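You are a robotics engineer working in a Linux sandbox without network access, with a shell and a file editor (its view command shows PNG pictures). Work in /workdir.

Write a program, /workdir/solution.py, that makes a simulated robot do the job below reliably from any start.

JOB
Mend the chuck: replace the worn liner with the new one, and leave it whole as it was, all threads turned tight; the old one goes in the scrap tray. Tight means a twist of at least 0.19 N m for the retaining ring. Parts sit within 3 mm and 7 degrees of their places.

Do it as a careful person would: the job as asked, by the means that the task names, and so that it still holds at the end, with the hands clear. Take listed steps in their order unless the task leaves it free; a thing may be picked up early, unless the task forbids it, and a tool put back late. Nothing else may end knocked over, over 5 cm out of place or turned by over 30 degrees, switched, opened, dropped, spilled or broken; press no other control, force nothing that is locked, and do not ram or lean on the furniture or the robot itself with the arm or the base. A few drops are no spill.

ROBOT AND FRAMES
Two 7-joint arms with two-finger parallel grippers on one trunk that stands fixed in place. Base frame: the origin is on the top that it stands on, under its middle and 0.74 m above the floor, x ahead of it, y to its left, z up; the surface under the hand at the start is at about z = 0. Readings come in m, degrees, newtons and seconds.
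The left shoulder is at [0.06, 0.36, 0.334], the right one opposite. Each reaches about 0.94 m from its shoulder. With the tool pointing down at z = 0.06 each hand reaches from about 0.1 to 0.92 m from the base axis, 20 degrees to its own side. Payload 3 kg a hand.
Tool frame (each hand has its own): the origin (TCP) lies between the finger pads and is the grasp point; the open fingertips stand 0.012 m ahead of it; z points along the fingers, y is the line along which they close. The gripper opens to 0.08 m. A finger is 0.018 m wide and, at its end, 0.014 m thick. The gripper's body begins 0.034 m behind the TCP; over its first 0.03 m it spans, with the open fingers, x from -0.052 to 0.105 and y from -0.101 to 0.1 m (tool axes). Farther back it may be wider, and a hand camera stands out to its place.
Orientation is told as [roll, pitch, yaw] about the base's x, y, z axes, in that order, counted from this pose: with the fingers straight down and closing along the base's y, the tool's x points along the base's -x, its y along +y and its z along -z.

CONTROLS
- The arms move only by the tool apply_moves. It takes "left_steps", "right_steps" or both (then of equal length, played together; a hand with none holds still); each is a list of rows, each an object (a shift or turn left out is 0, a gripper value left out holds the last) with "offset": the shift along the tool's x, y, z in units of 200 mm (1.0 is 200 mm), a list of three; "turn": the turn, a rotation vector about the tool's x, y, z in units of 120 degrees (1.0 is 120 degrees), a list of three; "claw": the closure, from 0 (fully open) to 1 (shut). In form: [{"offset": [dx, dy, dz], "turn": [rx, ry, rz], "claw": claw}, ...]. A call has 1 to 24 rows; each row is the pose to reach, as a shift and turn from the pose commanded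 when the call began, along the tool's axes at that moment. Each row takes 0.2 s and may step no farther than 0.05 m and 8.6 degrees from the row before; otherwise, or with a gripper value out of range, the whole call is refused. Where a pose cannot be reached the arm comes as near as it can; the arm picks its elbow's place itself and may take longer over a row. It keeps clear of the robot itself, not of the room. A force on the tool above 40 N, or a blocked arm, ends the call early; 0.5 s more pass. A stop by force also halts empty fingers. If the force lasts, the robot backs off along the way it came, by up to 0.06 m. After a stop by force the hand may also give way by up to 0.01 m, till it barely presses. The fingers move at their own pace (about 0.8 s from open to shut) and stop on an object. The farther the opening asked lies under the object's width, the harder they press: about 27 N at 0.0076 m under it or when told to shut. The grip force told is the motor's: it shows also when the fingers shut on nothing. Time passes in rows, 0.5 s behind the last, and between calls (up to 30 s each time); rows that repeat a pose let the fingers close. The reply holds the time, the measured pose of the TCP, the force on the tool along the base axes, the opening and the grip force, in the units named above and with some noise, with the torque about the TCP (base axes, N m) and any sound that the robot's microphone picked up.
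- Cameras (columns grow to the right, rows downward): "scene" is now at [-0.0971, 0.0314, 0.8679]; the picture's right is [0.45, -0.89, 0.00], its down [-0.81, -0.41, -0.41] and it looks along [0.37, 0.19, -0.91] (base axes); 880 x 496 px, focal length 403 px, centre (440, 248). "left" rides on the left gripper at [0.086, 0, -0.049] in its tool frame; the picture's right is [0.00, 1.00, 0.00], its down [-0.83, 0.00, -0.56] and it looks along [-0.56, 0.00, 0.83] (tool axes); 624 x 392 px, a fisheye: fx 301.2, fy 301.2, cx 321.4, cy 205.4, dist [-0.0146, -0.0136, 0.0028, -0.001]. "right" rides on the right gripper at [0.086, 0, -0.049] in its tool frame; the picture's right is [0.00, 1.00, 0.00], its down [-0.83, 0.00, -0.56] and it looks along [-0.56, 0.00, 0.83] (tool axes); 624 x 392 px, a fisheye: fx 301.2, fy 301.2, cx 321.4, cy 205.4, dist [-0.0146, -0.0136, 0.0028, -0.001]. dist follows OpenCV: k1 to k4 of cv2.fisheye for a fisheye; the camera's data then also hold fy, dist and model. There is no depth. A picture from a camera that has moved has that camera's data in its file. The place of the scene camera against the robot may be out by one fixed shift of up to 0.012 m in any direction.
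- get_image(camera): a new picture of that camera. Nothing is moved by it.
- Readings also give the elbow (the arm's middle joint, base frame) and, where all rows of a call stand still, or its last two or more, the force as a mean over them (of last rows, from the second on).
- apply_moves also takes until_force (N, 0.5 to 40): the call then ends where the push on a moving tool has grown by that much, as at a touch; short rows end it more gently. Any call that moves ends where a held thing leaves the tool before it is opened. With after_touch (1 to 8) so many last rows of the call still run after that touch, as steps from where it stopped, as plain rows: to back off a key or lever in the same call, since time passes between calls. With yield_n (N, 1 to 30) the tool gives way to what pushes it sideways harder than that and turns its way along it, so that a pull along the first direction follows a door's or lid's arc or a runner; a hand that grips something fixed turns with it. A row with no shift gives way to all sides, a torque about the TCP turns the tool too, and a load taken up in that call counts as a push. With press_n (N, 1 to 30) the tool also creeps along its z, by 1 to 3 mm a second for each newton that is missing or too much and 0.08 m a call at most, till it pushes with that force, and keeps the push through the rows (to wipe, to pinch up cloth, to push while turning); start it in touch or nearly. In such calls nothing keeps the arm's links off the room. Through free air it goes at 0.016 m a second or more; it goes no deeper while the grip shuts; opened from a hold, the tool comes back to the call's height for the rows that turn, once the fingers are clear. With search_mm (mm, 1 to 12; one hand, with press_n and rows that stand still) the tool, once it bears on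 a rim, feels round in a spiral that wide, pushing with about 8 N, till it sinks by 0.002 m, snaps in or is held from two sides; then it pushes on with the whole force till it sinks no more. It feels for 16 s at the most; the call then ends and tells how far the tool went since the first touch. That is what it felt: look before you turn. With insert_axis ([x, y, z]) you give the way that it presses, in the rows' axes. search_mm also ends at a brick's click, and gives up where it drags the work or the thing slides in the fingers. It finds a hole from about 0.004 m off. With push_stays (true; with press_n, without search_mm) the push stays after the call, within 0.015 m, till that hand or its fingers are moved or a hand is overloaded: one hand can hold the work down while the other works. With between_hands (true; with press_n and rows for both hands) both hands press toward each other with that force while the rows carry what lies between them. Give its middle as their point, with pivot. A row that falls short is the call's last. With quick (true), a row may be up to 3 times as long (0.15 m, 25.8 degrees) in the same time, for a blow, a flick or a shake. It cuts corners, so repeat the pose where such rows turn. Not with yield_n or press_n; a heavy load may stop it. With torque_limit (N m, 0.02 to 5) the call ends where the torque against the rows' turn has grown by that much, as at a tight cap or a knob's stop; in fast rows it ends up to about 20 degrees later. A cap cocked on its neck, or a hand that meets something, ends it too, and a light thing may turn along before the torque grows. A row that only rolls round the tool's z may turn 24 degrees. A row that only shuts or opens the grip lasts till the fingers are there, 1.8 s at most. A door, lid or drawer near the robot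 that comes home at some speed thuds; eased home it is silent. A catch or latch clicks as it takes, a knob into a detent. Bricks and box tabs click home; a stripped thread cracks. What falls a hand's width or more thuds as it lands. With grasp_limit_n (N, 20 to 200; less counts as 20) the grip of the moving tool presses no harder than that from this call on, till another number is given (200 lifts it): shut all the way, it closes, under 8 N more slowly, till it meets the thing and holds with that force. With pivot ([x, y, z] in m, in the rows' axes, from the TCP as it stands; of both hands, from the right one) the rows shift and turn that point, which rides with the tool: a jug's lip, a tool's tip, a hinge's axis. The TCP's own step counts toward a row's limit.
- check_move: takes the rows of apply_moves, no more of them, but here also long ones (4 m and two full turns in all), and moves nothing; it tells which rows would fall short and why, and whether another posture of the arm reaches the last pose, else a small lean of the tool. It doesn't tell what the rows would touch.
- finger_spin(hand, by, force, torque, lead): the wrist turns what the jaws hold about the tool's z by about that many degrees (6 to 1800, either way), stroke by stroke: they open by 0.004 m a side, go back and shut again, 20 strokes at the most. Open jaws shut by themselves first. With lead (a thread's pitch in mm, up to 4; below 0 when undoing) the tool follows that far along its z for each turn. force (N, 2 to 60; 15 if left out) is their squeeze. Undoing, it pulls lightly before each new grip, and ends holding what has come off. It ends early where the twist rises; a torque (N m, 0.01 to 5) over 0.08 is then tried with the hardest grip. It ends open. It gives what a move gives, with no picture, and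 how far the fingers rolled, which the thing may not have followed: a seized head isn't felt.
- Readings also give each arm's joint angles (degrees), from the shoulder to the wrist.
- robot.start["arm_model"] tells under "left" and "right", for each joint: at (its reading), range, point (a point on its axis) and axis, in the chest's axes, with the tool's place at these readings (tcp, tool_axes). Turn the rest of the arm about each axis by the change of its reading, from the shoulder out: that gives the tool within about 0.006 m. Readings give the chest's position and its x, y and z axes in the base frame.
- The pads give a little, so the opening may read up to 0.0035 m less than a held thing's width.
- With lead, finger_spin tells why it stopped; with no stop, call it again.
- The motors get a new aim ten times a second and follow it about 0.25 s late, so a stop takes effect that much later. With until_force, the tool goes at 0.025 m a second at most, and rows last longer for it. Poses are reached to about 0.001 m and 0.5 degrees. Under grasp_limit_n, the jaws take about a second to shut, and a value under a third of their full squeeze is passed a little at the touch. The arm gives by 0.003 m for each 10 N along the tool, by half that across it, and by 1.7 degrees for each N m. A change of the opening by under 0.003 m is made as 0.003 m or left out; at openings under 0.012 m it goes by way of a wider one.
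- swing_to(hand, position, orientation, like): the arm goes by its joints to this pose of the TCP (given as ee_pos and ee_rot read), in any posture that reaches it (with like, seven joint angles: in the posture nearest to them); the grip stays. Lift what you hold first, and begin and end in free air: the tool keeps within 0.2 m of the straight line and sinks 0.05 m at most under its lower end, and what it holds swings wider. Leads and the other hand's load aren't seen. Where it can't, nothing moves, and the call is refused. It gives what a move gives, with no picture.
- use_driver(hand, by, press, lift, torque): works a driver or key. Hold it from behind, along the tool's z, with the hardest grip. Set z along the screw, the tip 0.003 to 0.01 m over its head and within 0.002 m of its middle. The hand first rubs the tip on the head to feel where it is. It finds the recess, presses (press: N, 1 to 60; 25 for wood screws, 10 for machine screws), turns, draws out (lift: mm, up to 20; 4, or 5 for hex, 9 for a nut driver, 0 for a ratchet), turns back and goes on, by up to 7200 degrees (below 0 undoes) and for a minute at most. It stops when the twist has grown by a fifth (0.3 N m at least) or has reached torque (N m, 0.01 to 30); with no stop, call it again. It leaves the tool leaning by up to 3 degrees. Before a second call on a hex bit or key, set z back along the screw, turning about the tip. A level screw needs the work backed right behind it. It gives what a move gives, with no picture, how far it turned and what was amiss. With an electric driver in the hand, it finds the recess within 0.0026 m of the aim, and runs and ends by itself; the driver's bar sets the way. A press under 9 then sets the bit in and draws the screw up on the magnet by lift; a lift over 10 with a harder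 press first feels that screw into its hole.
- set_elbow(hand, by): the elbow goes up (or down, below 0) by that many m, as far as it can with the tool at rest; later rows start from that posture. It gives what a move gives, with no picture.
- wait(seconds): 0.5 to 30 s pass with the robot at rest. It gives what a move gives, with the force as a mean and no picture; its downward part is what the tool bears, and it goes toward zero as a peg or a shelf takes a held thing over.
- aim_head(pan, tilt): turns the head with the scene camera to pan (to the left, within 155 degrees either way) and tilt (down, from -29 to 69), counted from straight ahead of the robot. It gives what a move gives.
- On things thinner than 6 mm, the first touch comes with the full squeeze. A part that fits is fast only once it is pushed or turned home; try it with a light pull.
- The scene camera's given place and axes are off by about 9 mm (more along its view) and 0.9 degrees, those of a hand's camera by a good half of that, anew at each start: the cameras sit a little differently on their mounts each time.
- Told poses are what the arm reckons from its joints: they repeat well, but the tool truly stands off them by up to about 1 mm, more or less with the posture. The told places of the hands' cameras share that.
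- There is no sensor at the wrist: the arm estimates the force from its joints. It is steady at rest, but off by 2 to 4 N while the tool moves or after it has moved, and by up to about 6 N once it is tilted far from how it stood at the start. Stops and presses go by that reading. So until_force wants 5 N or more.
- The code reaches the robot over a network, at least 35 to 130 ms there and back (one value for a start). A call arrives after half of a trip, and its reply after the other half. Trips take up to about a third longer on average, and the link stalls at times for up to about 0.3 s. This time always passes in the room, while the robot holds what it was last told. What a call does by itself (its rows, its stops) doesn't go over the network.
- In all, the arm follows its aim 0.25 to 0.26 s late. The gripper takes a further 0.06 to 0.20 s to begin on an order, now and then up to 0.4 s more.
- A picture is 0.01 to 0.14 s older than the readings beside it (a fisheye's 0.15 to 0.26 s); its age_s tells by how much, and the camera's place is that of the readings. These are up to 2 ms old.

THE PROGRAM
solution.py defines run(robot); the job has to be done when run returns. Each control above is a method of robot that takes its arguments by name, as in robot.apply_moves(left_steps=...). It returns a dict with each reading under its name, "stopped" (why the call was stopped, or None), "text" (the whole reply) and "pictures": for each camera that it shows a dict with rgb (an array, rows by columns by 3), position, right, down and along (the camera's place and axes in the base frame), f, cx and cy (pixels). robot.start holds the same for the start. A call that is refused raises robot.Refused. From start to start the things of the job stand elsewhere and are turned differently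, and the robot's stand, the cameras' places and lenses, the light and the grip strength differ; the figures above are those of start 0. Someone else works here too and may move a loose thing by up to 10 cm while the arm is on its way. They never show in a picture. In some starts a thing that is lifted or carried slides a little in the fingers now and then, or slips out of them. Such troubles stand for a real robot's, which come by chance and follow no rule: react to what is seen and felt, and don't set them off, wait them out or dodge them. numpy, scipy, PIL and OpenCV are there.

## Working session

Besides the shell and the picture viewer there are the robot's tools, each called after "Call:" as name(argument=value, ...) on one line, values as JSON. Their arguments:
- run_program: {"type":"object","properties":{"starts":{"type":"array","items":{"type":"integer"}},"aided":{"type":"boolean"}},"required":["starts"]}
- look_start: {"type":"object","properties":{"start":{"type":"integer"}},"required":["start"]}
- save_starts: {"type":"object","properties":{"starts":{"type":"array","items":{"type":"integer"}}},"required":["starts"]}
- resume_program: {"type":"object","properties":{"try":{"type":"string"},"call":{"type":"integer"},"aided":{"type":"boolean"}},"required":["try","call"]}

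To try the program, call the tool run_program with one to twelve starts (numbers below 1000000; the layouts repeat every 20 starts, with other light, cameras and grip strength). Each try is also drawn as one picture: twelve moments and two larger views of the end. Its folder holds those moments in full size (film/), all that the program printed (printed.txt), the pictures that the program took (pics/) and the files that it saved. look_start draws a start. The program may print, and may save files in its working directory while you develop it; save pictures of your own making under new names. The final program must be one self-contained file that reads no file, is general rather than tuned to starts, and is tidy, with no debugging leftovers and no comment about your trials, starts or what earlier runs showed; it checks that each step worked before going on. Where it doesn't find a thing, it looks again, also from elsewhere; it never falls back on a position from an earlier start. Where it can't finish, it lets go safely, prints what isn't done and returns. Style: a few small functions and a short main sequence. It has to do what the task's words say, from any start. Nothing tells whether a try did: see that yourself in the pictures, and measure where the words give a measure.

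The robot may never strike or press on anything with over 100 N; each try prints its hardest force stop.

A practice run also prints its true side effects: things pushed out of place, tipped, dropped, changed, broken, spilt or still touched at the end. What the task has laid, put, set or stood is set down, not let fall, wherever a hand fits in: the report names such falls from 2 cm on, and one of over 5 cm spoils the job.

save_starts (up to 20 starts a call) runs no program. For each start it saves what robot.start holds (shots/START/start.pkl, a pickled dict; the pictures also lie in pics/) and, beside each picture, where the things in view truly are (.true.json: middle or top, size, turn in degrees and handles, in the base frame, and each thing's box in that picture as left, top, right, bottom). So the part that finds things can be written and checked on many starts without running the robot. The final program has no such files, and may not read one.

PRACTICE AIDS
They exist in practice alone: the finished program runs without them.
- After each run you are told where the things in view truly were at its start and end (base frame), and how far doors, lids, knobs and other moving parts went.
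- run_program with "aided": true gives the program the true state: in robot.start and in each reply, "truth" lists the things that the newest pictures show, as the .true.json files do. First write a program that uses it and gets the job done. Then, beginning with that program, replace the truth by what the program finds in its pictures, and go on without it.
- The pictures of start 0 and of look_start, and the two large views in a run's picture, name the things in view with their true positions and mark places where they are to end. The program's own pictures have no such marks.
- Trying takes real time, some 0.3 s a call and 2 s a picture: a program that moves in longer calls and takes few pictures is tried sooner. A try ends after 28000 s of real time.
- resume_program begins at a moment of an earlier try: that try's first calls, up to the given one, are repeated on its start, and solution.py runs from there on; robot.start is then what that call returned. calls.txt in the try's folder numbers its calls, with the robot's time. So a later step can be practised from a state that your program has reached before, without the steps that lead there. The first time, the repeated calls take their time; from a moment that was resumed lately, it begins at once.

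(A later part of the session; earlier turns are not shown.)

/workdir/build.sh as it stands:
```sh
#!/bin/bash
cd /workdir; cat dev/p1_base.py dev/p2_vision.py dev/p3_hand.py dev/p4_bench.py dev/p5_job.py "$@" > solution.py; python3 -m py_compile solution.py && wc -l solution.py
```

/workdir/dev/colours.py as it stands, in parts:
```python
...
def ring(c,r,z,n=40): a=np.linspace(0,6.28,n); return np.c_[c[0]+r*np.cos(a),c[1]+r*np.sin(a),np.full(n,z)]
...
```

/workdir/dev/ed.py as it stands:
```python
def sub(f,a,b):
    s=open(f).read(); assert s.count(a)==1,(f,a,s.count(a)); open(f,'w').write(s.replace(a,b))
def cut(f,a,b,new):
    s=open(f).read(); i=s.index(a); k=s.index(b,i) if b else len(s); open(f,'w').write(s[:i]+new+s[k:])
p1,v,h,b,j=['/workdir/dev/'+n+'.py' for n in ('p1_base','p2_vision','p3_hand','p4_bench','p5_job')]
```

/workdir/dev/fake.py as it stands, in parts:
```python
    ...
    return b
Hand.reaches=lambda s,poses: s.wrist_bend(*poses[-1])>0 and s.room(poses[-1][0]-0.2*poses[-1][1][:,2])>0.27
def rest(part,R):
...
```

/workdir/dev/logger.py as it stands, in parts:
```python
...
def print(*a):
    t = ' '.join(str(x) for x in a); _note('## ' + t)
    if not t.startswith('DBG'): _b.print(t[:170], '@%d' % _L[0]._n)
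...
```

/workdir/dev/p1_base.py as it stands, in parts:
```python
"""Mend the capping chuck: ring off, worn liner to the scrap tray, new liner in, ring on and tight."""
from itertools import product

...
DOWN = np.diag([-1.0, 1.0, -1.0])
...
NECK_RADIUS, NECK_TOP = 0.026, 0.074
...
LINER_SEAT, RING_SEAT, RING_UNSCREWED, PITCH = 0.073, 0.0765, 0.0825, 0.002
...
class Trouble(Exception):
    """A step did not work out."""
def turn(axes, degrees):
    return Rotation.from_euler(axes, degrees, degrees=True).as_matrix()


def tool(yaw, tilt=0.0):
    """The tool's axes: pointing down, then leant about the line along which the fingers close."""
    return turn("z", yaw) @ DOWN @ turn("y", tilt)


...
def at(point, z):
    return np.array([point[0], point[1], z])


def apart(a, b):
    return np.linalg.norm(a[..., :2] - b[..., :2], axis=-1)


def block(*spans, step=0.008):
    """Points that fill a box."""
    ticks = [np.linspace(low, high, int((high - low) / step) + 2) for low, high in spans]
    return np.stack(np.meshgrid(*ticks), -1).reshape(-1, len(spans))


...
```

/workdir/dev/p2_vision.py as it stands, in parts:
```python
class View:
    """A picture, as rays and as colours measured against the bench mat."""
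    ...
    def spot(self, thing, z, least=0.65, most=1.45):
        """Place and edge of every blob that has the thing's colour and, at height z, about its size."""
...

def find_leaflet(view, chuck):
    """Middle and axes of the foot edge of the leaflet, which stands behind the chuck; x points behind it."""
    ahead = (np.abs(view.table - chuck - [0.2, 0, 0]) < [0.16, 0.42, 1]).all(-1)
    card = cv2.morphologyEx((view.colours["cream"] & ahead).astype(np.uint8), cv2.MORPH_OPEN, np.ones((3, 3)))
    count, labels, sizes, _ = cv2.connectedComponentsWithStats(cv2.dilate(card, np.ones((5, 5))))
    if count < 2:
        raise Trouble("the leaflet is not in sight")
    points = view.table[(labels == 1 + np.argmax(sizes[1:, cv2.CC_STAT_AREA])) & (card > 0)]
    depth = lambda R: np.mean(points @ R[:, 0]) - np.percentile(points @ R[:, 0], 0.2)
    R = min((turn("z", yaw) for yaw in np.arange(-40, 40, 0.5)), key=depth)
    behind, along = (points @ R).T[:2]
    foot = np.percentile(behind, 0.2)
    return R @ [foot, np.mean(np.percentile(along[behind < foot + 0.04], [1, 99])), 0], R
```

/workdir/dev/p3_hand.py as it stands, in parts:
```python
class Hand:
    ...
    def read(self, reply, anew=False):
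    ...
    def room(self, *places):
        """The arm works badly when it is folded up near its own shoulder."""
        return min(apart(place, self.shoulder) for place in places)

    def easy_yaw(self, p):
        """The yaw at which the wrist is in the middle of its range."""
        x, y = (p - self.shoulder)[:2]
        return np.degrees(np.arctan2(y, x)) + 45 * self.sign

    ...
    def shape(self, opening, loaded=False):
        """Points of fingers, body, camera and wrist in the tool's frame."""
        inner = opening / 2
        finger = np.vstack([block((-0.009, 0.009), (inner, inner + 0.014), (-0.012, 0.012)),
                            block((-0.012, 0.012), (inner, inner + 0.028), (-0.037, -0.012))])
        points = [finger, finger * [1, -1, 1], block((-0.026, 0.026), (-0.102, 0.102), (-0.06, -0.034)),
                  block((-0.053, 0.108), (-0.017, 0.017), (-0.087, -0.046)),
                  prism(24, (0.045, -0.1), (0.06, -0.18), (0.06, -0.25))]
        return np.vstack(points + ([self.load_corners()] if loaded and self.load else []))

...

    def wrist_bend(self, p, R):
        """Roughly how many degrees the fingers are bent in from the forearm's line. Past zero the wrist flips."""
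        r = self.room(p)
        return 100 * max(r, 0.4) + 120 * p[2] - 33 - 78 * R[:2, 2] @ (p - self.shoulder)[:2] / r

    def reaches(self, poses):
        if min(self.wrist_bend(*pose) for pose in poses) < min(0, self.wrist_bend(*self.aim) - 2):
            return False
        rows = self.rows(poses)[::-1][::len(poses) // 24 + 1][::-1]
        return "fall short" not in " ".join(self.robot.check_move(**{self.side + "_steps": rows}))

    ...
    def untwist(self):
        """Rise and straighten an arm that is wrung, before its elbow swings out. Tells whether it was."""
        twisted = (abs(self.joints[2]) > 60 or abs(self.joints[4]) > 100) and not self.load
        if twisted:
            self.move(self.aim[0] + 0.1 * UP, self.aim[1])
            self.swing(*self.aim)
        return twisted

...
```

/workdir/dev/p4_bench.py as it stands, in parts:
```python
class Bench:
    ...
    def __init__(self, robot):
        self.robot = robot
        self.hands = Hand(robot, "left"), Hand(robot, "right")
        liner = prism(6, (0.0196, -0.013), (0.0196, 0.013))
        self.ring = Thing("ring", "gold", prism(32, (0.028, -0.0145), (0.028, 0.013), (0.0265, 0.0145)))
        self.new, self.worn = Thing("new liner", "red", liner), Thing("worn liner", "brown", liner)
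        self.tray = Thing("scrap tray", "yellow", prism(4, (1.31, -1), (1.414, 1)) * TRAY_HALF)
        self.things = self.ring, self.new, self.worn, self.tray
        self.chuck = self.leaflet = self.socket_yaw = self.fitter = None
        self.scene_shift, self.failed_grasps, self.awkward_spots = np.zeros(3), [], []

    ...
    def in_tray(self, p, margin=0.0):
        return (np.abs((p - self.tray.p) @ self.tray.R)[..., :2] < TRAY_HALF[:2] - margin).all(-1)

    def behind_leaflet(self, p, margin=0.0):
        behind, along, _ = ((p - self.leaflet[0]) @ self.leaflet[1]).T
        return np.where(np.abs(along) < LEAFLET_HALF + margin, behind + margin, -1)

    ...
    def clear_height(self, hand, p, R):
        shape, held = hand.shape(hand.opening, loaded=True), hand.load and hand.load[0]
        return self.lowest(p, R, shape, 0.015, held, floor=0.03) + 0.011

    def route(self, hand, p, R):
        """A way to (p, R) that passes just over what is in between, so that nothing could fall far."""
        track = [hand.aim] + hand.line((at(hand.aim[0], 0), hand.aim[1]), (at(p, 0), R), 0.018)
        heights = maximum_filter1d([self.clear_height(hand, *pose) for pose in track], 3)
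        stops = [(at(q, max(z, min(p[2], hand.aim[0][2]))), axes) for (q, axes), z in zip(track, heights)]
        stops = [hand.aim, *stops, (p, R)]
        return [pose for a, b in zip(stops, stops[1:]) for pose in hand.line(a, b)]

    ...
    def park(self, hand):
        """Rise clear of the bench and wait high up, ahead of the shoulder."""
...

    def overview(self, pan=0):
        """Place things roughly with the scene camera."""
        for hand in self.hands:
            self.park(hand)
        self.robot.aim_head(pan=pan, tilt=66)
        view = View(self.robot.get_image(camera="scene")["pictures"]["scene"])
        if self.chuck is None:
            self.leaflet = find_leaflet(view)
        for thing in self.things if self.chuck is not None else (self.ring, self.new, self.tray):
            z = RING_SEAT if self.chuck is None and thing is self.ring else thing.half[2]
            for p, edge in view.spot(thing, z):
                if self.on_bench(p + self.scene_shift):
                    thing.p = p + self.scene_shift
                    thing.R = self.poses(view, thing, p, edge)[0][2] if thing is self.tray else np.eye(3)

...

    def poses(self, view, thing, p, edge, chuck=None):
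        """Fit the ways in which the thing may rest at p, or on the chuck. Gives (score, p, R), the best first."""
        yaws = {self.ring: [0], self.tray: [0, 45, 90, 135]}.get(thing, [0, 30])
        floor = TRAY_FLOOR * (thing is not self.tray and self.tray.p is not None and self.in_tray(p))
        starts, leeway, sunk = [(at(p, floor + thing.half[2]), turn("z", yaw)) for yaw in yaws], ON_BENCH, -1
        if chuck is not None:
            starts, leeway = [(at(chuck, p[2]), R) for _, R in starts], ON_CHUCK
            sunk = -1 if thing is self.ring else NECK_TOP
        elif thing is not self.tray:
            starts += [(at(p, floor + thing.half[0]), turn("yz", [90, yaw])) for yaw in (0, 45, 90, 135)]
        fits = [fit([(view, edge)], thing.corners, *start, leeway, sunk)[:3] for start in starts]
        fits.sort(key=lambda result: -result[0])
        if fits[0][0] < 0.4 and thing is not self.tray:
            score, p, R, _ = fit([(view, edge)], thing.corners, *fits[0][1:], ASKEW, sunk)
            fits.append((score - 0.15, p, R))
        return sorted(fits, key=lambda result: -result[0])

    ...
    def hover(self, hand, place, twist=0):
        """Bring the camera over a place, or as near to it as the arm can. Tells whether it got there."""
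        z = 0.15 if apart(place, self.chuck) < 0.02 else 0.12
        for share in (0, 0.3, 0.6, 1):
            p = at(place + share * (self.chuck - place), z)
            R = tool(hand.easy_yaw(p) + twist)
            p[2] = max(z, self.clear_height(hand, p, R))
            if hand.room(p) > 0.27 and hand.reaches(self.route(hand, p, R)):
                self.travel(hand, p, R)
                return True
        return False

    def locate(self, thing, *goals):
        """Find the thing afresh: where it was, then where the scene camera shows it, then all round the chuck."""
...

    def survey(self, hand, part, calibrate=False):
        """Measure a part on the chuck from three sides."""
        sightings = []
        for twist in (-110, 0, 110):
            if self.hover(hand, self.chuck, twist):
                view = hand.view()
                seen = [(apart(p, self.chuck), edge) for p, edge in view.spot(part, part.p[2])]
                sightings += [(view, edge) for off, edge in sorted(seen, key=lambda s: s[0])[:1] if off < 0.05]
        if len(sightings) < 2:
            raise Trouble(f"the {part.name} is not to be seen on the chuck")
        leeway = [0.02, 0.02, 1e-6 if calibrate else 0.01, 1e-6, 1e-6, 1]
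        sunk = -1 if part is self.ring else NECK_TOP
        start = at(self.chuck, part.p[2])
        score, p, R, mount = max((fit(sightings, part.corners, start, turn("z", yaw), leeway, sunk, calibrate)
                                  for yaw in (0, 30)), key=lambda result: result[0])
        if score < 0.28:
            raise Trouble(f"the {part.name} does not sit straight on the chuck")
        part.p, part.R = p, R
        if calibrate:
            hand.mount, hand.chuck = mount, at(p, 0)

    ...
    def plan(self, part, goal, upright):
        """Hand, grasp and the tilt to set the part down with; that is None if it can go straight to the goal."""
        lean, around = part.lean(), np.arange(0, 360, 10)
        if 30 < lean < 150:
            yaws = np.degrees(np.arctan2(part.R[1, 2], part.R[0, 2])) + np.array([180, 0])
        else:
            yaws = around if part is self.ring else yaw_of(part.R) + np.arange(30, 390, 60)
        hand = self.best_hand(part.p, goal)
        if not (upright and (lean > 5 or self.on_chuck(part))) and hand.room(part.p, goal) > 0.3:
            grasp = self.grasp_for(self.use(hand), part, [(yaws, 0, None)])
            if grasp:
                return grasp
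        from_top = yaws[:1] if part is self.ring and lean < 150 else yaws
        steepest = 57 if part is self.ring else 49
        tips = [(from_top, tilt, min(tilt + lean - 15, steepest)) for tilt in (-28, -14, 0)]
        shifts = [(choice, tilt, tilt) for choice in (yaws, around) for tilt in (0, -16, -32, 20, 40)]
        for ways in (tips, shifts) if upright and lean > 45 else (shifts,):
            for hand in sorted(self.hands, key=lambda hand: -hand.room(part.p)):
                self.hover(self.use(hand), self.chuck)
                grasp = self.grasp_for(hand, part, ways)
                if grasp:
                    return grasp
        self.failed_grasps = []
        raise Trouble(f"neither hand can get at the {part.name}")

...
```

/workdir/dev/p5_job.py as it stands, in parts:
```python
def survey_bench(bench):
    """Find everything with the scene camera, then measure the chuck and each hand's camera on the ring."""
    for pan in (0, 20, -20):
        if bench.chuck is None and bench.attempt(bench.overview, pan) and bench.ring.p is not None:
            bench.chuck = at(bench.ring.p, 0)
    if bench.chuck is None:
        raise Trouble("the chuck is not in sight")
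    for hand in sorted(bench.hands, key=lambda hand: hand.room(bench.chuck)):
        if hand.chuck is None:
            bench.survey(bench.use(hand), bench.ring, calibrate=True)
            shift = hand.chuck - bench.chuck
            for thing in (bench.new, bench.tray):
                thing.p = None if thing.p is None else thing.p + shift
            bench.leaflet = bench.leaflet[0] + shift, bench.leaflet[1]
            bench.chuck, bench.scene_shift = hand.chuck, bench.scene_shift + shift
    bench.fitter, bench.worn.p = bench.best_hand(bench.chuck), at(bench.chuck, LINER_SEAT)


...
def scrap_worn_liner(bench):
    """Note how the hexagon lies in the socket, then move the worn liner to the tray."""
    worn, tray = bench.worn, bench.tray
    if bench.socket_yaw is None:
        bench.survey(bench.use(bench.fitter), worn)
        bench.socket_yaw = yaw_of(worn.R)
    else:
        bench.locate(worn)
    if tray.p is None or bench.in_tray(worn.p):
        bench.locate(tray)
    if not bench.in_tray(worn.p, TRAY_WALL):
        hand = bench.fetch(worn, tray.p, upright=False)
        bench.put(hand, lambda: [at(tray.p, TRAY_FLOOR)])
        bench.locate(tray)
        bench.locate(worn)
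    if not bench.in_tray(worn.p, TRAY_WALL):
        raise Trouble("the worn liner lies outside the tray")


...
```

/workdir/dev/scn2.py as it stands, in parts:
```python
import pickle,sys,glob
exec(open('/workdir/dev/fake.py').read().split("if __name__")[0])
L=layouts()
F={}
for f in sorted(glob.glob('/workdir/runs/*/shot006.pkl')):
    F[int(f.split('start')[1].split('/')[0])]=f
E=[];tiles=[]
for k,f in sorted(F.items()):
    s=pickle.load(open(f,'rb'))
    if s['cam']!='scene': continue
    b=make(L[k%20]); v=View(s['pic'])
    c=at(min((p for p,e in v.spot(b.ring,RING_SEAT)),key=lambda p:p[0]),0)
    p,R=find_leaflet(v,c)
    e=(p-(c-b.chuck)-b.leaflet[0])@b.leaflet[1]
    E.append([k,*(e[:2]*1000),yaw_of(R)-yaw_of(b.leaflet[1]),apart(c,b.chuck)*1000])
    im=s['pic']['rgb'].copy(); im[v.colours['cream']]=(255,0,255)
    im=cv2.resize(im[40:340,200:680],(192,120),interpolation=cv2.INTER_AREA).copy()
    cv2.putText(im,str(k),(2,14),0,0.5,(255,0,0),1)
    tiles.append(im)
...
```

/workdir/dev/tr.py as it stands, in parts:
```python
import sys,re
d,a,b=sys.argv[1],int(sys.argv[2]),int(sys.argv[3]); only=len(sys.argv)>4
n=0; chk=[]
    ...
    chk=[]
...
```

```bash
cd /workdir; python3 dev/tr.py 036_start142 200 317 | cut -c1-170 | grep -v "chk" | head -90; cat > /tmp/t.py <<'E'
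import pickle,sys
exec(open('/workdir/dev/fake.py').read().split("if __name__")[0])
ims=[]
for n in (154,157,160,193):
    s=pickle.load(open('/workdir/runs/036_start142/shot%03d.pkl'%n,'rb'))
    v=View(s['pic'],s['mount'][s['cam']])
    im=s['pic']['rgb'].copy()
    m=im.copy(); m[v.colours['yellow']]=(255,0,255); m[v.colours['gold']]=(0,255,0); m[v.colours['brown']]=(0,0,255)
    ims.append(np.hstack([im,m]))
cv2.imwrite('/tmp/a.png',cv2.resize(np.vstack(ims)[...,::-1],None,fx=.7,fy=.7))
E
python3 /tmp/t.py
```

```text
200 ap r   [0.231,0.0592,0.1194] [0, 0, -157] 0.025 [ 1 1 -1] [ 78 8 -10 147 3 26 -137] 
201 PIC new[0.21,-0.113,0.013] y-5 t0 ret[0.352,-0.213,0.015] y68 t180 wor[0.232,0.058,0.109] y173 t1
   LOOK scrap tray none
## scrap_worn_liner: the scrap tray is nowhere to be seen
202 ap r {until_force: 15}  [0.2309,0.0588,0.1389] [0, 0, -157] 0.025 [ 0 2 -2] [ 78 5 -10 147 1 29 -136] 
204 ap r   [0.1594,0.0605,0.0639] [0, 0, -150] 0.025 [ 2 1 -2] [ 84 15 -6 149 5 16 -137] 
205 PIC new[0.21,-0.113,0.013] y-5 t0 ret[0.352,-0.213,0.015] y68 t180 wor[0.161,0.06,0.054] y-180 t1
   LOOK ring none
   LOOK new liner none
   LOOK scrap tray none
207 ap r   [0.1596,0.0605,0.0639] [0, 0, -150] 0.025 [ 2 1 -2] [ 84 15 -6 149 5 16 -137] 
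208 ap r {until_force: 5}  [0.1599,0.0613,0.0238] [0, 0, -150] 0.025 [1 0 0] [ 83 23 -4 147 9 10 -140]  STOP 16 (right hand): F changed by as much as was asked
209 ap r  claw 0.26 [0.1599,0.0613,0.0237] [0, 0, -150] 0.059 [ 1 0 -1] [ 83 23 -4 147 9 10 -140] 
210 ap r  claw 0.03 [0.1599,0.0613,0.0237] [0, 0, -150] 0.077 [ 1 0 -1] [ 83 23 -4 147 9 10 -140] 
212 ap r   [0.1606,0.0611,0.1199] [0, 0, 122] 0.077 [ 0 1 -1] [112 6 -34 150 8 25 -51] 
213 PIC new[0.21,-0.113,0.013] y-5 t0 ret[0.352,-0.213,0.015] y68 t180 wor[0.164,0.056,0.013] y-180 t0
   LOOK worn liner [0.1642 0.0538 0.013 ] yaw60.1 lean0 moved 8.7
215 ap r  claw 0.26 [0.1609,0.0613,0.1197] [0, 0, 122] 0.059 [ 1 1 -1] [112 6 -34 150 8 25 -51] 
216 ap r   [0.1642,0.0537,0.078] [0, 0, 150] 0.059 [ 1 -1 0] [103 13 -24 150 16 18 -86] 
217 ap r   [0.1642,0.0537,0.078] [0, 0, 150] 0.059 [ 1 -1 0] [103 13 -24 150 16 18 -86] 
218 PIC new[0.21,-0.113,0.013] y-5 t0 ret[0.352,-0.213,0.015] y68 t180 wor[0.164,0.056,0.013] y-180 t0
   LOOK worn liner [0.164  0.0545 0.013 ] yaw1.5 lean0 moved 0.7
219 ap r   [0.1642,0.0537,0.078] [0, 0, 150] 0.059 [ 1 -1 0] [103 13 -24 150 16 18 -86] 
220 ap r {until_force: 9}  [0.165,0.0545,0.0401] [0, 0, 150] 0.059 [0 1 1] [ 96 20 -16 148 23 13 -91]  STOP 16 (right hand): F changed by as much as was asked
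## scrap_worn_liner: the fingers met something on their way to the worn liner
221 ap r  claw 0.03 [0.1643,0.0544,0.0399] [0, 0, 150] 0.077 [1 0 1] [ 96 20 -16 149 23 13 -91] 
223 ap r   [0.1644,0.0543,0.1201] [0, 0, 121] 0.077 [ 4 1 -1] [111 5 -34 151 6 24 -50] 
224 PIC new[0.21,-0.113,0.013] y-5 t0 ret[0.352,-0.213,0.015] y68 t180 wor[0.164,0.056,0.013] y-180 t0
   LOOK worn liner [0.1641 0.0542 0.013 ] yaw59.6 lean0 moved 0.3
226 ap r  claw 0.26 [0.1645,0.0544,0.1198] [0, 0, 121] 0.059 [ 4 1 -1] [111 5 -34 151 7 24 -50] 
227 ap r   [0.1645,0.0542,0.0774] [0, 0, 90] 0.059 [0 1 1] [114 15 -34 150 25 20 -32] 
228 ap r   [0.1645,0.0539,0.0782] [0, 0, 90] 0.059 [0 1 1] [114 15 -34 150 25 20 -32] 
229 PIC new[0.21,-0.113,0.013] y-5 t0 ret[0.352,-0.213,0.015] y68 t180 wor[0.164,0.056,0.013] y-180 t0
   LOOK worn liner [0.1638 0.0544 0.013 ] yaw58.7 lean0 moved 0.4
230 ap r   [0.1646,0.0539,0.0782] [0, 0, 90] 0.059 [0 1 1] [114 15 -34 150 25 20 -32] 
231 ap r {until_force: 9}  [0.1639,0.0539,0.0403] [0, 0, 90] 0.059 [1 0 0] [109 22 -26 147 37 16 -41]  STOP 15 (right hand): F changed by as much as was asked
## scrap_worn_liner: the fingers met something on their way to the worn liner
232 ap r  claw 0.03 [0.1639,0.0539,0.0403] [0, 0, 90] 0.077 [1 0 0] [109 22 -26 147 37 16 -41] 
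234 ap r   [0.1639,0.054,0.1197] [0, 0, 121] 0.077 [ 0 1 -2] [110 5 -33 151 6 24 -50] 
235 PIC new[0.21,-0.113,0.013] y-5 t0 ret[0.352,-0.213,0.015] y68 t180 wor[0.164,0.056,0.013] y-180 t0
   LOOK worn liner [0.1648 0.054  0.013 ] yaw-0.2 lean0 moved 1.0
237 ap r  claw 0.26 [0.1641,0.0542,0.1195] [0, 0, 121] 0.059 [ 0 1 -2] [110 5 -33 151 7 24 -50] 
238 ap r   [0.1651,0.0539,0.0778] [0, 0, -150] 0.059 [ 0 1 -2] [ 89 12 -12 151 9 17 -141] 
239 ap r   [0.1651,0.0538,0.0777] [0, 0, -150] 0.059 [ 0 1 -2] [ 89 12 -12 151 9 17 -141] 
240 PIC new[0.21,-0.113,0.013] y-5 t0 ret[0.352,-0.213,0.015] y68 t180 wor[0.164,0.056,0.013] y-180 t0
   LOOK worn liner [0.1637 0.0552 0.013 ] yaw59.4 lean0 moved 1.6
241 ap r   [0.1638,0.0546,0.0776] [0, 0, -150] 0.059 [ 0 0 -1] [ 89 12 -12 151 9 18 -140] 
242 ap r {until_force: 9}  [0.1638,0.0551,0.023] [0, 0, -150] 0.059 [ 0 0 -1] [ 86 23 -7 148 16 10 -146] 
243 ap r  claw 1.00 [0.1638,0.0551,0.0231] [0, 0, -150] 0.025 [ 1 1 -1] [ 86 23 -7 148 16 10 -146] 
244 ap r {until_force: 15}  [0.1641,0.0548,0.0424] [0, 0, -150] 0.025 [ 0 2 -3] [ 88 19 -9 149 14 13 -144] 
246 ap r   [0.3106,0.0629,0.0643] [0, 0, -180] 0.025 [1 2 0] [ 82 22 -20 138 19 22 -134] 
247 PIC new[0.21,-0.113,0.013] y-5 t0 ret[0.352,-0.213,0.015] y68 t180 wor[0.311,0.062,0.054] y150 t1
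   LOOK ring none
   LOOK new liner none
   LOOK scrap tray none
249 ap r   [0.31,0.0633,0.1203] [0, 0, 104] 0.025 [0 1 1] [104 17 -42 138 22 31 -61] 
250 PIC new[0.21,-0.113,0.013] y-5 t0 ret[0.352,-0.213,0.015] y68 t180 wor[0.309,0.063,0.11] y75 t0
   LOOK scrap tray none
252 ap r   [0.3104,0.0634,0.1204] [0, 0, -126] 0.025 [ 0 2 -2] [ 82 13 -21 139 9 29 -182] 
253 PIC new[0.21,-0.113,0.013] y-5 t0 ret[0.352,-0.213,0.015] y68 t180 wor[0.312,0.063,0.11] y-156 t1
   LOOK scrap tray none
254 ap r   [0.3606,-0.0403,0.1462] [0, 0, 92] 0.025 [ 1 2 -2] [101 3 -54 149 4 29 -48] 
255 ap r   [0.3609,-0.0411,0.3298] [0, 0, 92] 0.025 [ 0 2 -1] [ 94 -26 -44 138 -20 63 -29] 
257 ai r {pan: 0, tilt: 66}  [0.4802,-0.3599,0.5198] [0, 0, 0] 0.025 [ 2 2 -2] [ 0 -24 0 116 0 88 0] 
258 PIC new[0.21,-0.113,0.013] y-5 t0 ret[0.352,-0.213,0.015] y68 t180 wor[0.481,-0.359,0.51] y-30 t0
261 ap r   [0.3173,0.0502,0.1204] [0, 0, -10] 0.025 [0 1 0] [ 60 11 -2 141 2 28 67] 
262 ap r   [0.3113,0.0631,0.1207] [0, 0, -26] 0.025 [ 0 1 -2] [ 66 12 -7 139 4 28 82] 
263 PIC new[0.21,-0.113,0.013] y-5 t0 ret[0.352,-0.213,0.015] y68 t180 wor[0.313,0.065,0.111] y-55 t1
   LOOK scrap tray none
265 ap r   [0.2915,-0.1499,0.1198] [0, 0, -3] 0.025 [ 1 1 -2] [ 53 -12 -14 172 -8 20 50] 
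266 PIC new[0.21,-0.113,0.013] y-5 t0 ret[0.352,-0.213,0.015] y68 t180 wor[0.293,-0.148,0.11] y-33 t1
   LOOK scrap tray none
268 ap r   [0.2914,-0.1508,0.1196] [0, 0, 146] 0.025 [-1 0 -2] [ 78 -14 -44 171 -28 22 -86] 
269 ap r   [0.2912,-0.1501,0.12] [0, 0, 177] 0.025 [ 1 -1 -1] [ 82 -16 -49 170 -31 23 -114] 
270 PIC new[0.21,-0.113,0.013] y-5 t0 ret[0.352,-0.213,0.015] y68 t180 wor[0.292,-0.152,0.11] y148 t0
   LOOK scrap tray none
272 ap r   [0.3551,-0.2482,0.1196] [0, 0, 30] 0.025 [ 1 2 -3] [ 46 -12 -30 171 -17 20 2] 
273 ap r   [0.3811,-0.2903,0.1192] [0, 0, -33] 0.025 [ 2 0 -2] [ 35 -10 -27 169 -12 20 53] 
274 PIC new[0.21,-0.113,0.013] y-5 t0 ret[0.352,-0.213,0.015] y68 t180 wor[0.383,-0.289,0.109] y-63 t1
   LOOK scrap tray none
276 ap r   [0.3812,-0.2899,0.1191] [0, 0, 116] 0.025 [ 2 2 -1] [ 57 -13 -52 168 -27 22 -85] 
277 ap r   [0.3807,-0.29,0.1191] [0, 0, 147] 0.025 [ 2 1 -1] [ 63 -15 -59 168 -33 24 -112] 
278 PIC new[0.21,-0.113,0.013] y-5 t0 ret[0.352,-0.213,0.015] y68 t180 wor[0.381,-0.292,0.109] y117 t0
   LOOK scrap tray none
280 ap r   [0.3805,0.0406,0.1202] [0, 0, 34] 0.025 [ 1 0 -1] [ 90 19 -37 134 22 32 2] 
281 ap r   [0.3813,0.1102,0.1208] [0, 0, 11] 0.025 [ 0 0 -1] [ 94 28 -38 122 28 38 26] 
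282 PIC new[0.21,-0.113,0.013] y-5 t0 ret[0.352,-0.213,0.015] y68 t180 wor[0.382,0.112,0.111] y-19 t1
   LOOK scrap tray none
284 ap r   [0.3813,0.1094,0.1206] [0, 0, 159] 0.025 [ 1 3 -2] [ 68 22 -12 123 8 35 -109] 
285 ap r   [0.3812,0.1101,0.1211] [0, 0, -170] 0.025 [-1 -1 -1] [ 62 22 -6 123 4 35 -137] 
```

View /tmp/a.png

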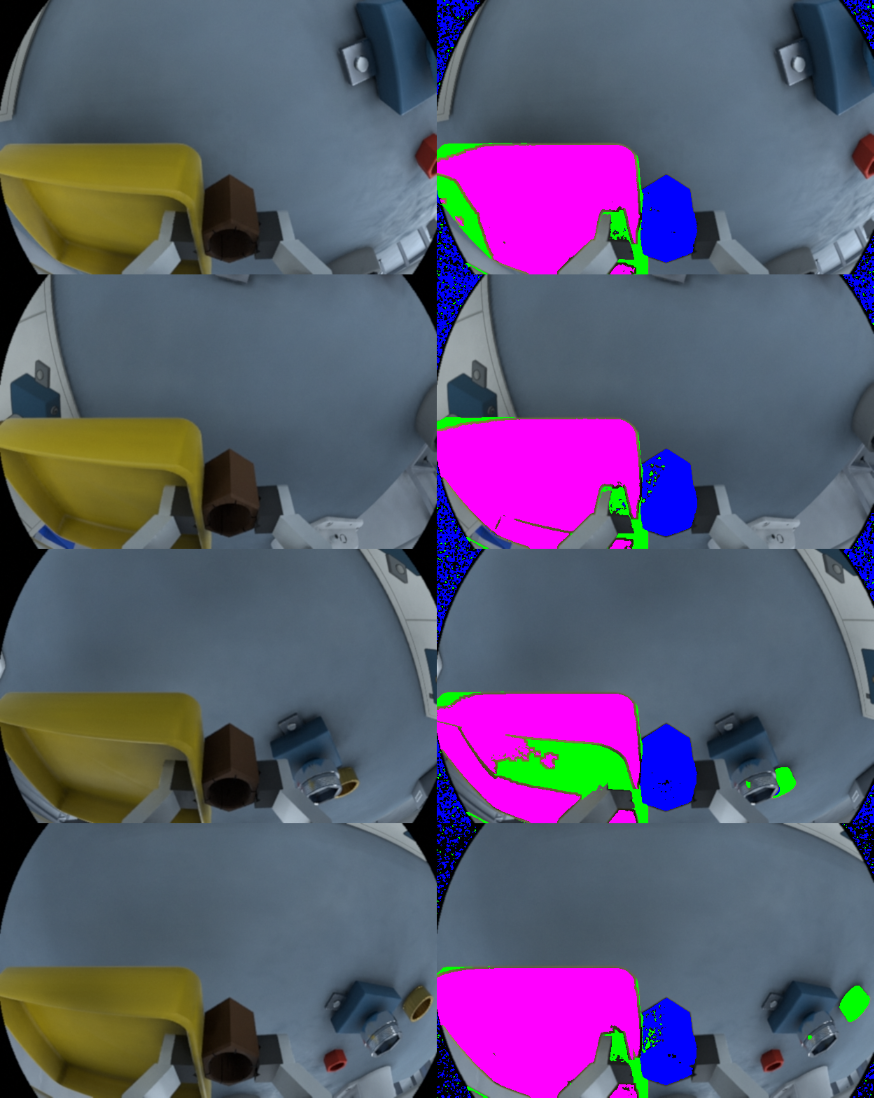

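```bash
cd /workdir; cat runs/036_start123/printed.txt; python3 dev/tr.py 036_start123 178 212 | cut -c1-250; grep -n "^19[78] " runs/036_start123/log.txt | cut -c1-700
```

```text
take_ring_off: DROP ring @79
scrap_worn_liner: DROP worn liner @136
fit_new_liner: DROP new liner @184
fit_new_liner: the right hand was held up: out of reach @198
fit_new_liner: the right hand was held up: out of reach @200
fit_new_liner: the right hand was held up: out of reach @202
fit_new_liner: the right hand was held up: out of reach @204
fit_new_liner: the right hand was held up: out of reach @206
park: the right hand was held up: out of reach @208
not done: fit_new_liner, screw_ring_on @208
178 ap l   [0.1839,-0.1532,0.0778] [0, 0, 26] 0.058 [0 0 0] [ 92 23 -14 131 13 27 94] 
179 PIC new[0.184,-0.154,0.013] y-124 t0 ret[0.388,-0.187,0.015] y-35 t0 wor[0.202,0.068,0.017] y-60 t0
   LOOK new liner [ 0.1828 -0.1544  0.013 ] yaw-3.4 lean0 moved 1.9
180 ap l   [0.1829,-0.1545,0.0779] [0, 0, 27] 0.058 [1 0 0] [ 92 24 -14 131 13 27 94] 
181 ap l {until_force: 9}  [0.1827,-0.1545,0.0234] [0, 0, 27] 0.058 [1 0 1] [ 89 32 -11 129 16 21 92] 
182 ap l  claw 1.00 [0.1826,-0.1544,0.0235] [0, 0, 27] 0.023 [1 0 0] [ 89 32 -11 129 16 21 92] 
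183 ap l {until_force: 15}  [0.1828,-0.1543,0.0437] [0, 0, 27] 0.023 [ 1 1 -3] [ 90 28 -12 130 15 23 93] 
184 ap l  claw 0.00 [0.2794,-0.0899,0.1093] [0, 0, 0] 0.080 [ 0 0 -1] [ 78 15 -13 137 8 28 58] 
## fit_new_liner: DROP new liner
185 ap l  claw 0.03 [0.2793,-0.0898,0.109] [0, 0, 0] 0.080 [ 0 0 -2] [ 78 15 -13 137 8 28 59] 
   chk 1 ok
187 ap l   [0.2799,-0.0897,0.1502] [0, 0, -109] 0.080 [ 1 0 -2] [ 60 9 4 137 -1 34 -44] 
188 PIC new[0.213,-0.182,0.017] y-36 t90 ret[0.388,-0.187,0.015] y-35 t0 wor[0.202,0.068,0.017] y-60 t0
   LOOK new liner [ 0.213  -0.1818  0.017 ] yaw-125.3 lean90 moved 113.4
   chk 1 ok
190 ap l   [0.2795,-0.0896,0.1499] [0, 0, -109] 0.080 [ 1 0 -2] [ 60 9 4 137 -1 34 -44] 
191 ap l   [0.3105,-0.1387,0.3298] [0, 0, -108] 0.080 [ 0 0 -3] [ 57 2 6 116 0 62 -45] 
   chk 1 ok
195 ap r   [0.2803,-0.0903,0.1501] [0, 0, 96] 0.059 [2 1 0] [ 49 -13 2 166 1 27 -46] 
   chk 1 ok
197 ap r  claw 0.26 [0.2803,-0.0901,0.1501] [0, 0, 96] 0.059 [2 1 0] [ 49 -13 2 165 1 27 -46] 
198 ap r   [0.2213,-0.1721,0.074] [0, 0, 59] 0.059 [ 0 2 -2] [-13 -48 96 174 90 48 -63]  right hand out of reach, approached as far as the arm can: row 9 (row 9: joint 4 at its end (1 is at the shoulder); short by 0.01
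## fit_new_liner: the right hand was held up: out of reach
199 ap r  claw 0.03 [0.2214,-0.1721,0.074] [0, 0, 59] 0.078 [ 0 2 -2] [-13 -48 96 174 90 48 -63] 
200 ap r   [0.2214,-0.1711,0.0768] [0, 0, 59] 0.078 [-1 1 -3] [-12 -51 95 174 90 51 -63]  right hand out of reach, approached as far as the arm can: row 1 (row 1: joint 4 at its end (1 is at the shoulder); short by 0.02
## fit_new_liner: the right hand was held up: out of reach
201 ap r  claw 0.03 [0.2215,-0.1711,0.0768] [0, 0, 59] 0.078 [-1 1 -3] [-12 -51 95 174 90 51 -63] 
202 ap r   [0.2227,-0.1711,0.0797] [0, 0, 59] 0.078 [-1 1 -2] [-11 -54 95 174 90 54 -62]  right hand out of reach, approached as far as the arm can: row 1 (row 1: joint 4 at its end (1 is at the shoulder); short by 0.02
## fit_new_liner: the right hand was held up: out of reach
203 ap r  claw 0.03 [0.2227,-0.171,0.0796] [0, 0, 59] 0.078 [-1 1 -2] [-11 -54 95 174 90 54 -62] 
204 ap r   [0.2238,-0.1698,0.0834] [0, 0, 59] 0.078 [ 0 1 -2] [-10 -58 94 174 90 58 -61]  right hand out of reach, approached as far as the arm can: row 1 (row 1: joint 4 at its end (1 is at the shoulder); short by 0.02
## fit_new_liner: the right hand was held up: out of reach
205 ap r  claw 0.03 [0.2238,-0.1699,0.0833] [0, 0, 59] 0.078 [ 0 1 -2] [-10 -58 94 174 90 57 -61] 
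206 ap r   [0.2241,-0.1693,0.0878] [0, 0, 59] 0.078 [1 1 0] [ -9 -62 94 174 90 62 -61]  right hand out of reach, approached as far as the arm can: row 1 (row 1: joint 4 at its end (1 is at the shoulder); short by 0.02
## fit_new_liner: the right hand was held up: out of reach
207 ap r  claw 0.03 [0.2242,-0.1692,0.0877] [0, 0, 59] 0.078 [1 1 0] [ -9 -62 94 174 90 62 -61] 
208 ap r   [0.2259,-0.1674,0.0954] [0, 1, 59] 0.078 [1 1 0] [ -8 -73 94 174 92 73 -61]  right hand out of reach, approached as far as the arm can: row 1 (row 1: joint 4 at its end (1 is at the shoulder); short by 0.01
## park: the right hand was held up: out of reach
## not done: fit_new_liner, screw_ring_on
217:197 apply r  n1 d[0 0 0] w[0 0 0] claw 0.26 | t325 [0.2803, -0.0901, 0.1501] [-0.1, 0.1, 96.0] op 0.0590 F[2 1 0] q[ 49 -13   2 165   1  27 -46] 
218:198 apply r  n10 d[84.8 75.7 75. ] w[ 0. -0. 41.]  | t330 [0.2213, -0.1721, 0.074] [-0.1, -0.1, 58.8] op 0.0590 F[ 0  2 -2] q[-13 -48  96 174  90  48 -63] right hand out of reach, approached as far as the arm can: row 9 (row 9: joint 4 at its end (1 is at the shoulder); short by 0.012
```

```bash
cd /workdir; cat > /tmp/t.py <<'E'
import re,glob,numpy as np
exec(open('/workdir/dev/p1_base.py').read())
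rows=[]
for d in sorted(glob.glob('runs/03[1456]_start*')):
    best=(9,)
    for l in open(d+'/log.txt'):
        m=re.match(r'(\d+) (apply|swing) ([lr]).*?\| t\S+ (\[[^\]]*\]) (\[[^\]]*\]) op \S+ F\[[^\]]*\] q\[([^\]]*)\]',l)
        if not m or int(m[1])<7: continue
        p=np.array(eval(m[4])); R=turn('xyz',eval(m[5]))@DOWN; q=list(map(int,m[6].split()))
        s=np.array([.06,.36 if m[3]=='l' else -.36,.334])
        w=apart(p-0.2*R[:,2],s)
        rows.append((w,p[2],q[3],q[2]))
        if w<best[0]: best=(round(w,3),m[1],m[3],p.round(2).tolist(),q)
    print(d[5:],best)
r=np.array(rows)
for lo in np.arange(.24,.36,.01):
    k=(r[:,0]>=lo)&(r[:,0]<lo+.01)
    if k.any(): print('%.2f'%lo,k.sum(),'q4',r[k,2].min(),r[k,2].max(),'|q3|',np.abs(r[k,3]).max())
E
python3 /tmp/t.py
```

```text
031_start100 (np.float64(0.392), '16', 'l', [0.33, 0.08, 0.15], [28, -6, 19, 158, 5, 28, 61])
031_start101 (np.float64(0.341), '102', 'r', [0.18, -0.04, 0.14], [66, -13, 3, 167, 2, 26, -50])
031_start102 (np.float64(0.382), '112', 'l', [0.31, 0.07, 0.07], [57, 8, -6, 159, 4, 13, 47])
031_start103 (np.float64(0.349), '114', 'r', [0.28, -0.09, 0.11], [51, -4, 0, 165, 0, 18, -70])
031_start104 (np.float64(0.388), '112', 'r', [0.28, -0.04, 0.09], [54, 5, 1, 158, -1, 16, -64])
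031_start105 (np.float64(0.314), '13', 'r', [0.3, -0.16, 0.15], [42, -19, -4, 171, -2, 27, -44])
031_start106 (np.float64(0.382), '103', 'r', [0.33, -0.09, 0.14], [43, -6, 2, 159, 1, 27, -16])
031_start107 (np.float64(0.31), '16', 'r', [0.23, -0.1, 0.15], [76, -21, -25, 172, -18, 28, -143])
031_start108 (np.float64(0.381), '109', 'r', [0.33, -0.09, 0.15], [44, -7, 1, 160, 0, 27, -74])
031_start109 (np.float64(0.378), '10', 'r', [0.34, -0.1, 0.15], [35, -8, 8, 160, 2, 28, 64])
034_start110 (np.float64(0.348), '16', 'r', [0.33, -0.15, 0.15], [58, -14, -23, 165, -11, 28, -147])
034_start111 (np.float64(0.42), '204', 'r', [0.48, -0.36, 0.52], [0, -24, 0, 116, 0, 88, 0])
034_start112 (np.float64(0.367), '136', 'l', [0.33, 0.11, 0.09], [31, 4, 11, 162, -3, 15, -75])
034_start113 (np.float64(0.362), '106', 'r', [0.23, -0.04, 0.09], [60, 2, 2, 163, -1, 15, -58])
034_start114 (np.float64(0.419), '144', 'r', [0.48, -0.36, 0.52], [0, -24, 0, 116, 0, 88, 0])
034_start115 (np.float64(0.38), '109', 'r', [0.33, -0.09, 0.14], [44, -7, 1, 160, 1, 27, -74])
034_start116 (np.float64(0.419), '204', 'r', [0.48, -0.36, 0.52], [0, -24, 0, 116, 0, 88, 0])
034_start117 (np.float64(0.378), '82', 'r', [0.32, -0.09, 0.06], [36, 11, 8, 159, -8, 10, 52])
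034_start118 (np.float64(0.414), '9', 'l', [0.35, 0.06, 0.15], [40, -2, 6, 154, 1, 28, -156])
034_start119 (np.float64(0.338), '9', 'r', [0.27, -0.09, 0.15], [38, -15, 16, 167, 9, 28, 59])
035_start120 (np.float64(0.399), '278', 'l', [0.18, -0.02, 0.05], [66, 14, 5, 155, -7, 11, 25])
035_start121 (np.float64(0.338), '16', 'r', [0.18, -0.05, 0.15], [87, -15, -22, 167, -12, 28, -146])
035_start123 (np.float64(0.347), '243', 'r', [0.28, -0.09, 0.15], [49, -13, 2, 166, 2, 27, -46])
035_start125 (np.float64(0.292), '16', 'r', [0.26, -0.15, 0.15], [16, -28, 40, 174, 34, 33, -177])
035_start132 (np.float64(0.368), '231', 'l', [0.33, 0.11, 0.15], [41, -9, 2, 162, 1, 27, -45])
035_start138 (np.float64(0.402), '317', 'l', [0.33, 0.06, 0.15], [75, -4, -28, 156, -4, 28, -42])
035_start139 (np.float64(0.344), '10', 'r', [0.28, -0.09, 0.15], [37, -14, 15, 166, 8, 27, 60])
035_start17 (np.float64(0.388), '173', 'l', [0.23, 0.01, 0.15], [60, -6, 4, 158, 1, 28, -45])
036_start123 (np.float64(0.247), '198', 'r', [0.22, -0.17, 0.07], [-13, -48, 96, 174, 90, 48, -63])
036_start142 (np.float64(0.311), '172', 'r', [0.29, -0.15, 0.12], [54, -12, -15, 172, -9, 20, 51])
036_start144 (np.float64(0.419), '27', 'l', [0.48, 0.36, 0.52], [1, -24, 0, 116, 0, 88, 0])
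036_start146 (np.float64(0.381), '106', 'r', [0.33, -0.09, 0.14], [44, -6, 2, 160, 1, 26, -75])
036_start148 (np.float64(0.382), '110', 'r', [0.33, -0.09, 0.15], [42, -7, 3, 160, 1, 27, -16])
036_start151 (np.float64(0.419), '318', 'r', [0.48, -0.36, 0.52], [0, -24, 0, 116, 0, 88, 0])
036_start155 (np.float64(0.38), '128', 'r', [0.33, -0.09, 0.15], [44, -7, 1, 160, 1, 26, -75])
036_start156 (np.float64(0.42), '233', 'r', [0.48, -0.36, 0.52], [0, -24, 0, 116, 0, 88, 0])
0.24 6 q4 174.0 174.0 |q3| 96.0
0.25 5 q4 174.0 174.0 |q3| 94.0
0.29 4 q4 174.0 174.0 |q3| 40.0
0.30 2 q4 172.0 172.0 |q3| 25.0
0.31 21 q4 170.0 172.0 |q3| 50.0
0.32 10 q4 167.0 170.0 |q3| 60.0
0.33 7 q4 167.0 167.0 |q3| 24.0
0.34 72 q4 153.0 167.0 |q3| 24.0
0.35 35 q4 161.0 165.0 |q3| 22.0
```

```bash
cd /workdir; cat > /tmp/e.py <<'E'
exec(open('/workdir/dev/ed.py').read())
sub(p1,'from itertools import product','from itertools import cycle, product')
cut(v,'def find_leaflet(',None,'''def find_chuck(view, ring):
    """The chuck stands under the nearest ring in sight; the leaflet behind it shows more of them."""
    places = [at(p, 0) for p, _ in view.spot(ring, RING_SEAT) if 0.05 < p[0] < 0.6 and abs(p[1]) < 0.45]
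    if not places:
        raise Trouble("the chuck is not in sight")
    return min(places, key=lambda p: p[0])


def find_leaflet(view, chuck):
    """Middle and axes of the leaflet's foot edge; x points behind it."""
    ahead = (np.abs(view.table - chuck - [0.2, 0, 0]) < [0.16, 0.42, 1]).all(-1)
    card = cv2.morphologyEx((view.colours["cream"] & ahead).astype(np.uint8), cv2.MORPH_OPEN, np.ones((3, 3)))
    count, labels, sizes, _ = cv2.connectedComponentsWithStats(cv2.dilate(card, np.ones((5, 5))))
    if count < 2 or sizes[1:, cv2.CC_STAT_AREA].max() < 1000:
        raise Trouble("the leaflet is not in sight")
    points = view.table[(labels == 1 + np.argmax(sizes[1:, cv2.CC_STAT_AREA])) & (card > 0)]
    R = min((turn("z", yaw) for yaw in np.arange(-40, 40, 0.5)),
            key=lambda R: np.mean(points @ R[:, 0]) - np.percentile(points @ R[:, 0], 0.2))
    behind, along = (points @ R).T[:2]
    foot = np.percentile(behind, 0.2)
    if foot < chuck @ R[:, 0] + 0.06:
        raise Trouble("the chuck cannot be told from its picture on the leaflet")
    return R @ [foot, np.mean(np.percentile(along[behind < foot + 0.04], [1, 99])), 0], R
''')
sub(h,'''        """Points of fingers, body, camera and wrist in the tool's frame."""
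        inner = opening / 2
        finger = np.vstack([block((-0.009, 0.009), (inner, inner + 0.014), (-0.012, 0.012)),''','''        """Points of the fingers and the room they close over, body, camera and wrist, in the tool's frame."""
        inner = opening / 2
        finger = np.vstack([block((-0.009, 0.009), (0, inner + 0.014), (-0.012, 0.012)),''')
cut(h,'    def wrist_bend(','        rows = self.rows(poses)[::-1]','''    def ease(self, p, R):
        """Roughly how many degrees are left before the wrist flips or the elbow is folded right up."""
        r = self.room(p)
        wrist = 100 * max(r, 0.4) + 120 * p[2] - 33 - 78 * R[:2, 2] @ (p - self.shoulder)[:2] / r
        return min(wrist, 200 * (self.room(p - 0.2 * R[:, 2]) - 0.3))

    def reaches(self, poses):
        if min(self.ease(*pose) for pose in poses) < min(0, self.ease(*self.aim) - 2):
            return False
''')
sub(h,'''twisted = (abs(self.joints[2]) > 60 or abs(self.joints[4]) > 100) and not self.load''','''twisted = (abs(self.joints[2]) > 60 or abs(self.joints[4]) > 100) and not self.load and self.room(self.p) > 0.3''')
sub(b,'''self.scene_shift, self.failed_grasps, self.awkward_spots = np.zeros(3), [], []''','''self.scene_shift, self.pans = np.zeros(3), cycle((0, 20, -20))
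        self.failed_grasps, self.awkward_spots = [], []''')
cut(b,'    def overview(','    def poses(','''    def overview(self):
        """Place things roughly with the scene camera, from another side each time."""
        for hand in self.hands:
            self.park(hand)
        self.robot.aim_head(pan=next(self.pans), tilt=66)
        view, things = View(self.robot.get_image(camera="scene")["pictures"]["scene"]), self.things
        if self.chuck is None:
            chuck = find_chuck(view, self.ring)
            self.leaflet, self.chuck = find_leaflet(view, chuck), chuck
            self.ring.p, things = at(chuck, RING_SEAT), (self.new, self.tray)
        for thing in things:
            found = [(p, edge) for p, edge in view.spot(thing, thing.half[2]) if self.on_bench(p + self.scene_shift)]
            if found:
                p, edge = min(found, key=lambda sighting: apart(sighting[0], self.chuck))
                thing.p = p + self.scene_shift
                thing.R = self.poses(view, thing, p, edge)[0][2] if thing is self.tray else np.eye(3)

    def on_bench(self, p):
        return -0.05 < p[0] < self.chuck[0] + 0.39 and abs(p[1]) < 0.62 and self.behind_leaflet(p) < 0.005

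''')
sub(b,'''            p = at(place + share * (self.chuck - place), z)
            R = tool(hand.easy_yaw(p) + twist)
            p[2] = max(z, self.clear_height(hand, p, R))
            if hand.room(p) > 0.27 and hand.reaches(self.route(hand, p, R)):''','''            p = place + share * (self.chuck - place)
            p = at(hand.shoulder + (p - hand.shoulder) * max(1, 0.325 / hand.room(p)), z)
            R = tool(hand.easy_yaw(p) + twist)
            p[2] = max(z, self.clear_height(hand, p, R))
            if hand.reaches(self.route(hand, p, R)):''')
cut(b,'    def survey(','        score, p, R, mount = max(','''    def survey(self, hand, part, calibrate=False):
        """Measure a part on the chuck from three sides."""
        sightings, places = [], []
        for twist in (-110, 0, 110):
            if self.hover(hand, self.chuck, twist):
                view = hand.view()
                for p, edge in sorted(view.spot(part, part.p[2]), key=lambda seen: apart(seen[0], self.chuck))[:1]:
                    if apart(p, self.chuck) < (0.07 if calibrate else 0.04):
                        sightings.append((view, edge))
                        places.append(p)
        if len(sightings) < 2:
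            raise Trouble(f"the {part.name} is not to be seen on the chuck")
        leeway = [0.02, 0.02, 1e-6 if calibrate else 0.01, 1e-6, 1e-6, 1]
        sunk = -1 if part is self.ring else NECK_TOP
        start = np.median(places, 0) if calibrate else at(self.chuck, part.p[2])
''')
cut(j,'    for pan in (0, 20, -20):','    for hand in sorted(','''    if all(hand.chuck is None for hand in bench.hands):
        bench.chuck = None
        bench.overview()
''')
sub(j,'''    else:
        bench.locate(worn)
    if tray.p is None or bench.in_tray(worn.p):
        bench.locate(tray)
''','''    else:
        bench.locate(worn)
    bench.locate(tray, worn.p)
''')
sub('/workdir/dev/fake.py',"s.wrist_bend(*poses[-1])>0 and s.room(poses[-1][0]-0.2*poses[-1][1][:,2])>0.27","s.ease(*poses[-1])>0")
E
python3 /tmp/e.py; ./build.sh; sed -n 50,80p dev/fake.py; time python3 dev/fake.py 40; python3 dev/scn2.py
```

```text
852 solution.py
    L=layouts(); rng=np.random.default_rng(0); C=collections.defaultdict(collections.Counter)
    def job(a):
        k,i=a; rng=np.random.default_rng(k*1000+i); b=make(L[k]); part=b.ring if i%2 else b.new
        other=b.new if i%2 else b.ring
        if other is b.ring:
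            h=b.fitter; h.load=b.ring,np.zeros(3),h.R.T; b.ring.p=b.free_spots(h)[0]+0.0145*UP; h.load=None
        elif i%4==1: b.new.p=at(b.chuck,.073)
        while True:
            p=b.chuck+at(rng.normal(0,.09 if i%3 else .04,2),0)
            mode=rng.choice(['lie','lie','flip','up']); az=rng.uniform(0,360)
            part.R,z=rest(part,turn('yz',[dict(lie=90,flip=180,up=0)[mode],az])); part.p=at(p,z)
            o=part.outline()
            if (b.ground(np.vstack([o,(o+np.roll(o,3,0))/2,(o+part.p)/2]),-0.003,part)<=0).all() and b.ground(p,0,part)==0 and p[0]>0.1: break
        p0=np.round(part.p,3); r,log=simulate(b,part)
        return k,i,part.name,mode,p0,round(az),r,log
    from multiprocessing import Pool
    for k,i,name,mode,p0,az,r,log in Pool().map(job,[(k,i) for k in L for i in range(int(sys.argv[1]))]):
        C[name,mode][r]+=1
        if isinstance(r,str) or r>5: print(k,i,name,mode,p0,az,r,log[-3:])
    print(len(L))
    for k in C: print(k,dict(C[k]))
4 15 ring up [ 0.351 -0.034  0.014] 177 neither hand []
17 1 ring flip [0.265 0.088 0.014] 329 7 ['r 90/-14->57 [0.46 0.26] lean0', 'r 110/40->40 [0.39 0.26] lean0', 'r -40/-32->-32 [ 0.3  -0.14] lean0']
17 39 ring lie [0.282 0.121 0.028] 300 7 ['r 110/0->57 [0.41 0.26] lean0', 'r 110/40->40 [0.39 0.26] lean0', 'r -40/-32->-32 [ 0.3  -0.14] lean0']
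11 30 new liner flip [ 0.369 -0.041  0.013] 191 neither hand []
9 3 ring up [ 0.392 -0.121  0.014] 174 neither hand []
20
('new liner', np.str_('lie')) {1: 85, 2: 100, 3: 2, 4: 1}
('ring', np.str_('lie')) {1: 101, 2: 97, 3: 3, 7: 1}
('new liner', np.str_('flip')) {0: 96, 1: 7, 'neither hand': 1}
('new liner', np.str_('up')) {0: 97, 1: 11}
('ring', np.str_('up')) {0: 91, 'neither hand': 2, 1: 9}
('ring', np.str_('flip')) {2: 72, 3: 23, 7: 1}
[[ 0.000e+00 -4.800e+00 -1.270e+01 -1.500e+00  8.000e-01]
 [ 6.100e+00 -1.000e-01 -7.100e+00 -5.000e-01  7.000e+00]
 [ 1.025e+02  2.700e+00  9.000e-01  0.000e+00  1.600e+01]
 [ 1.417e+02  4.800e+00  6.300e+00  1.000e+00  2.320e+01]
 [ 1.560e+02  9.300e+00  1.160e+01  1.500e+00  3.440e+01]]
real	0m48.214s
user	1m35.360s
sys	0m0.094s
```

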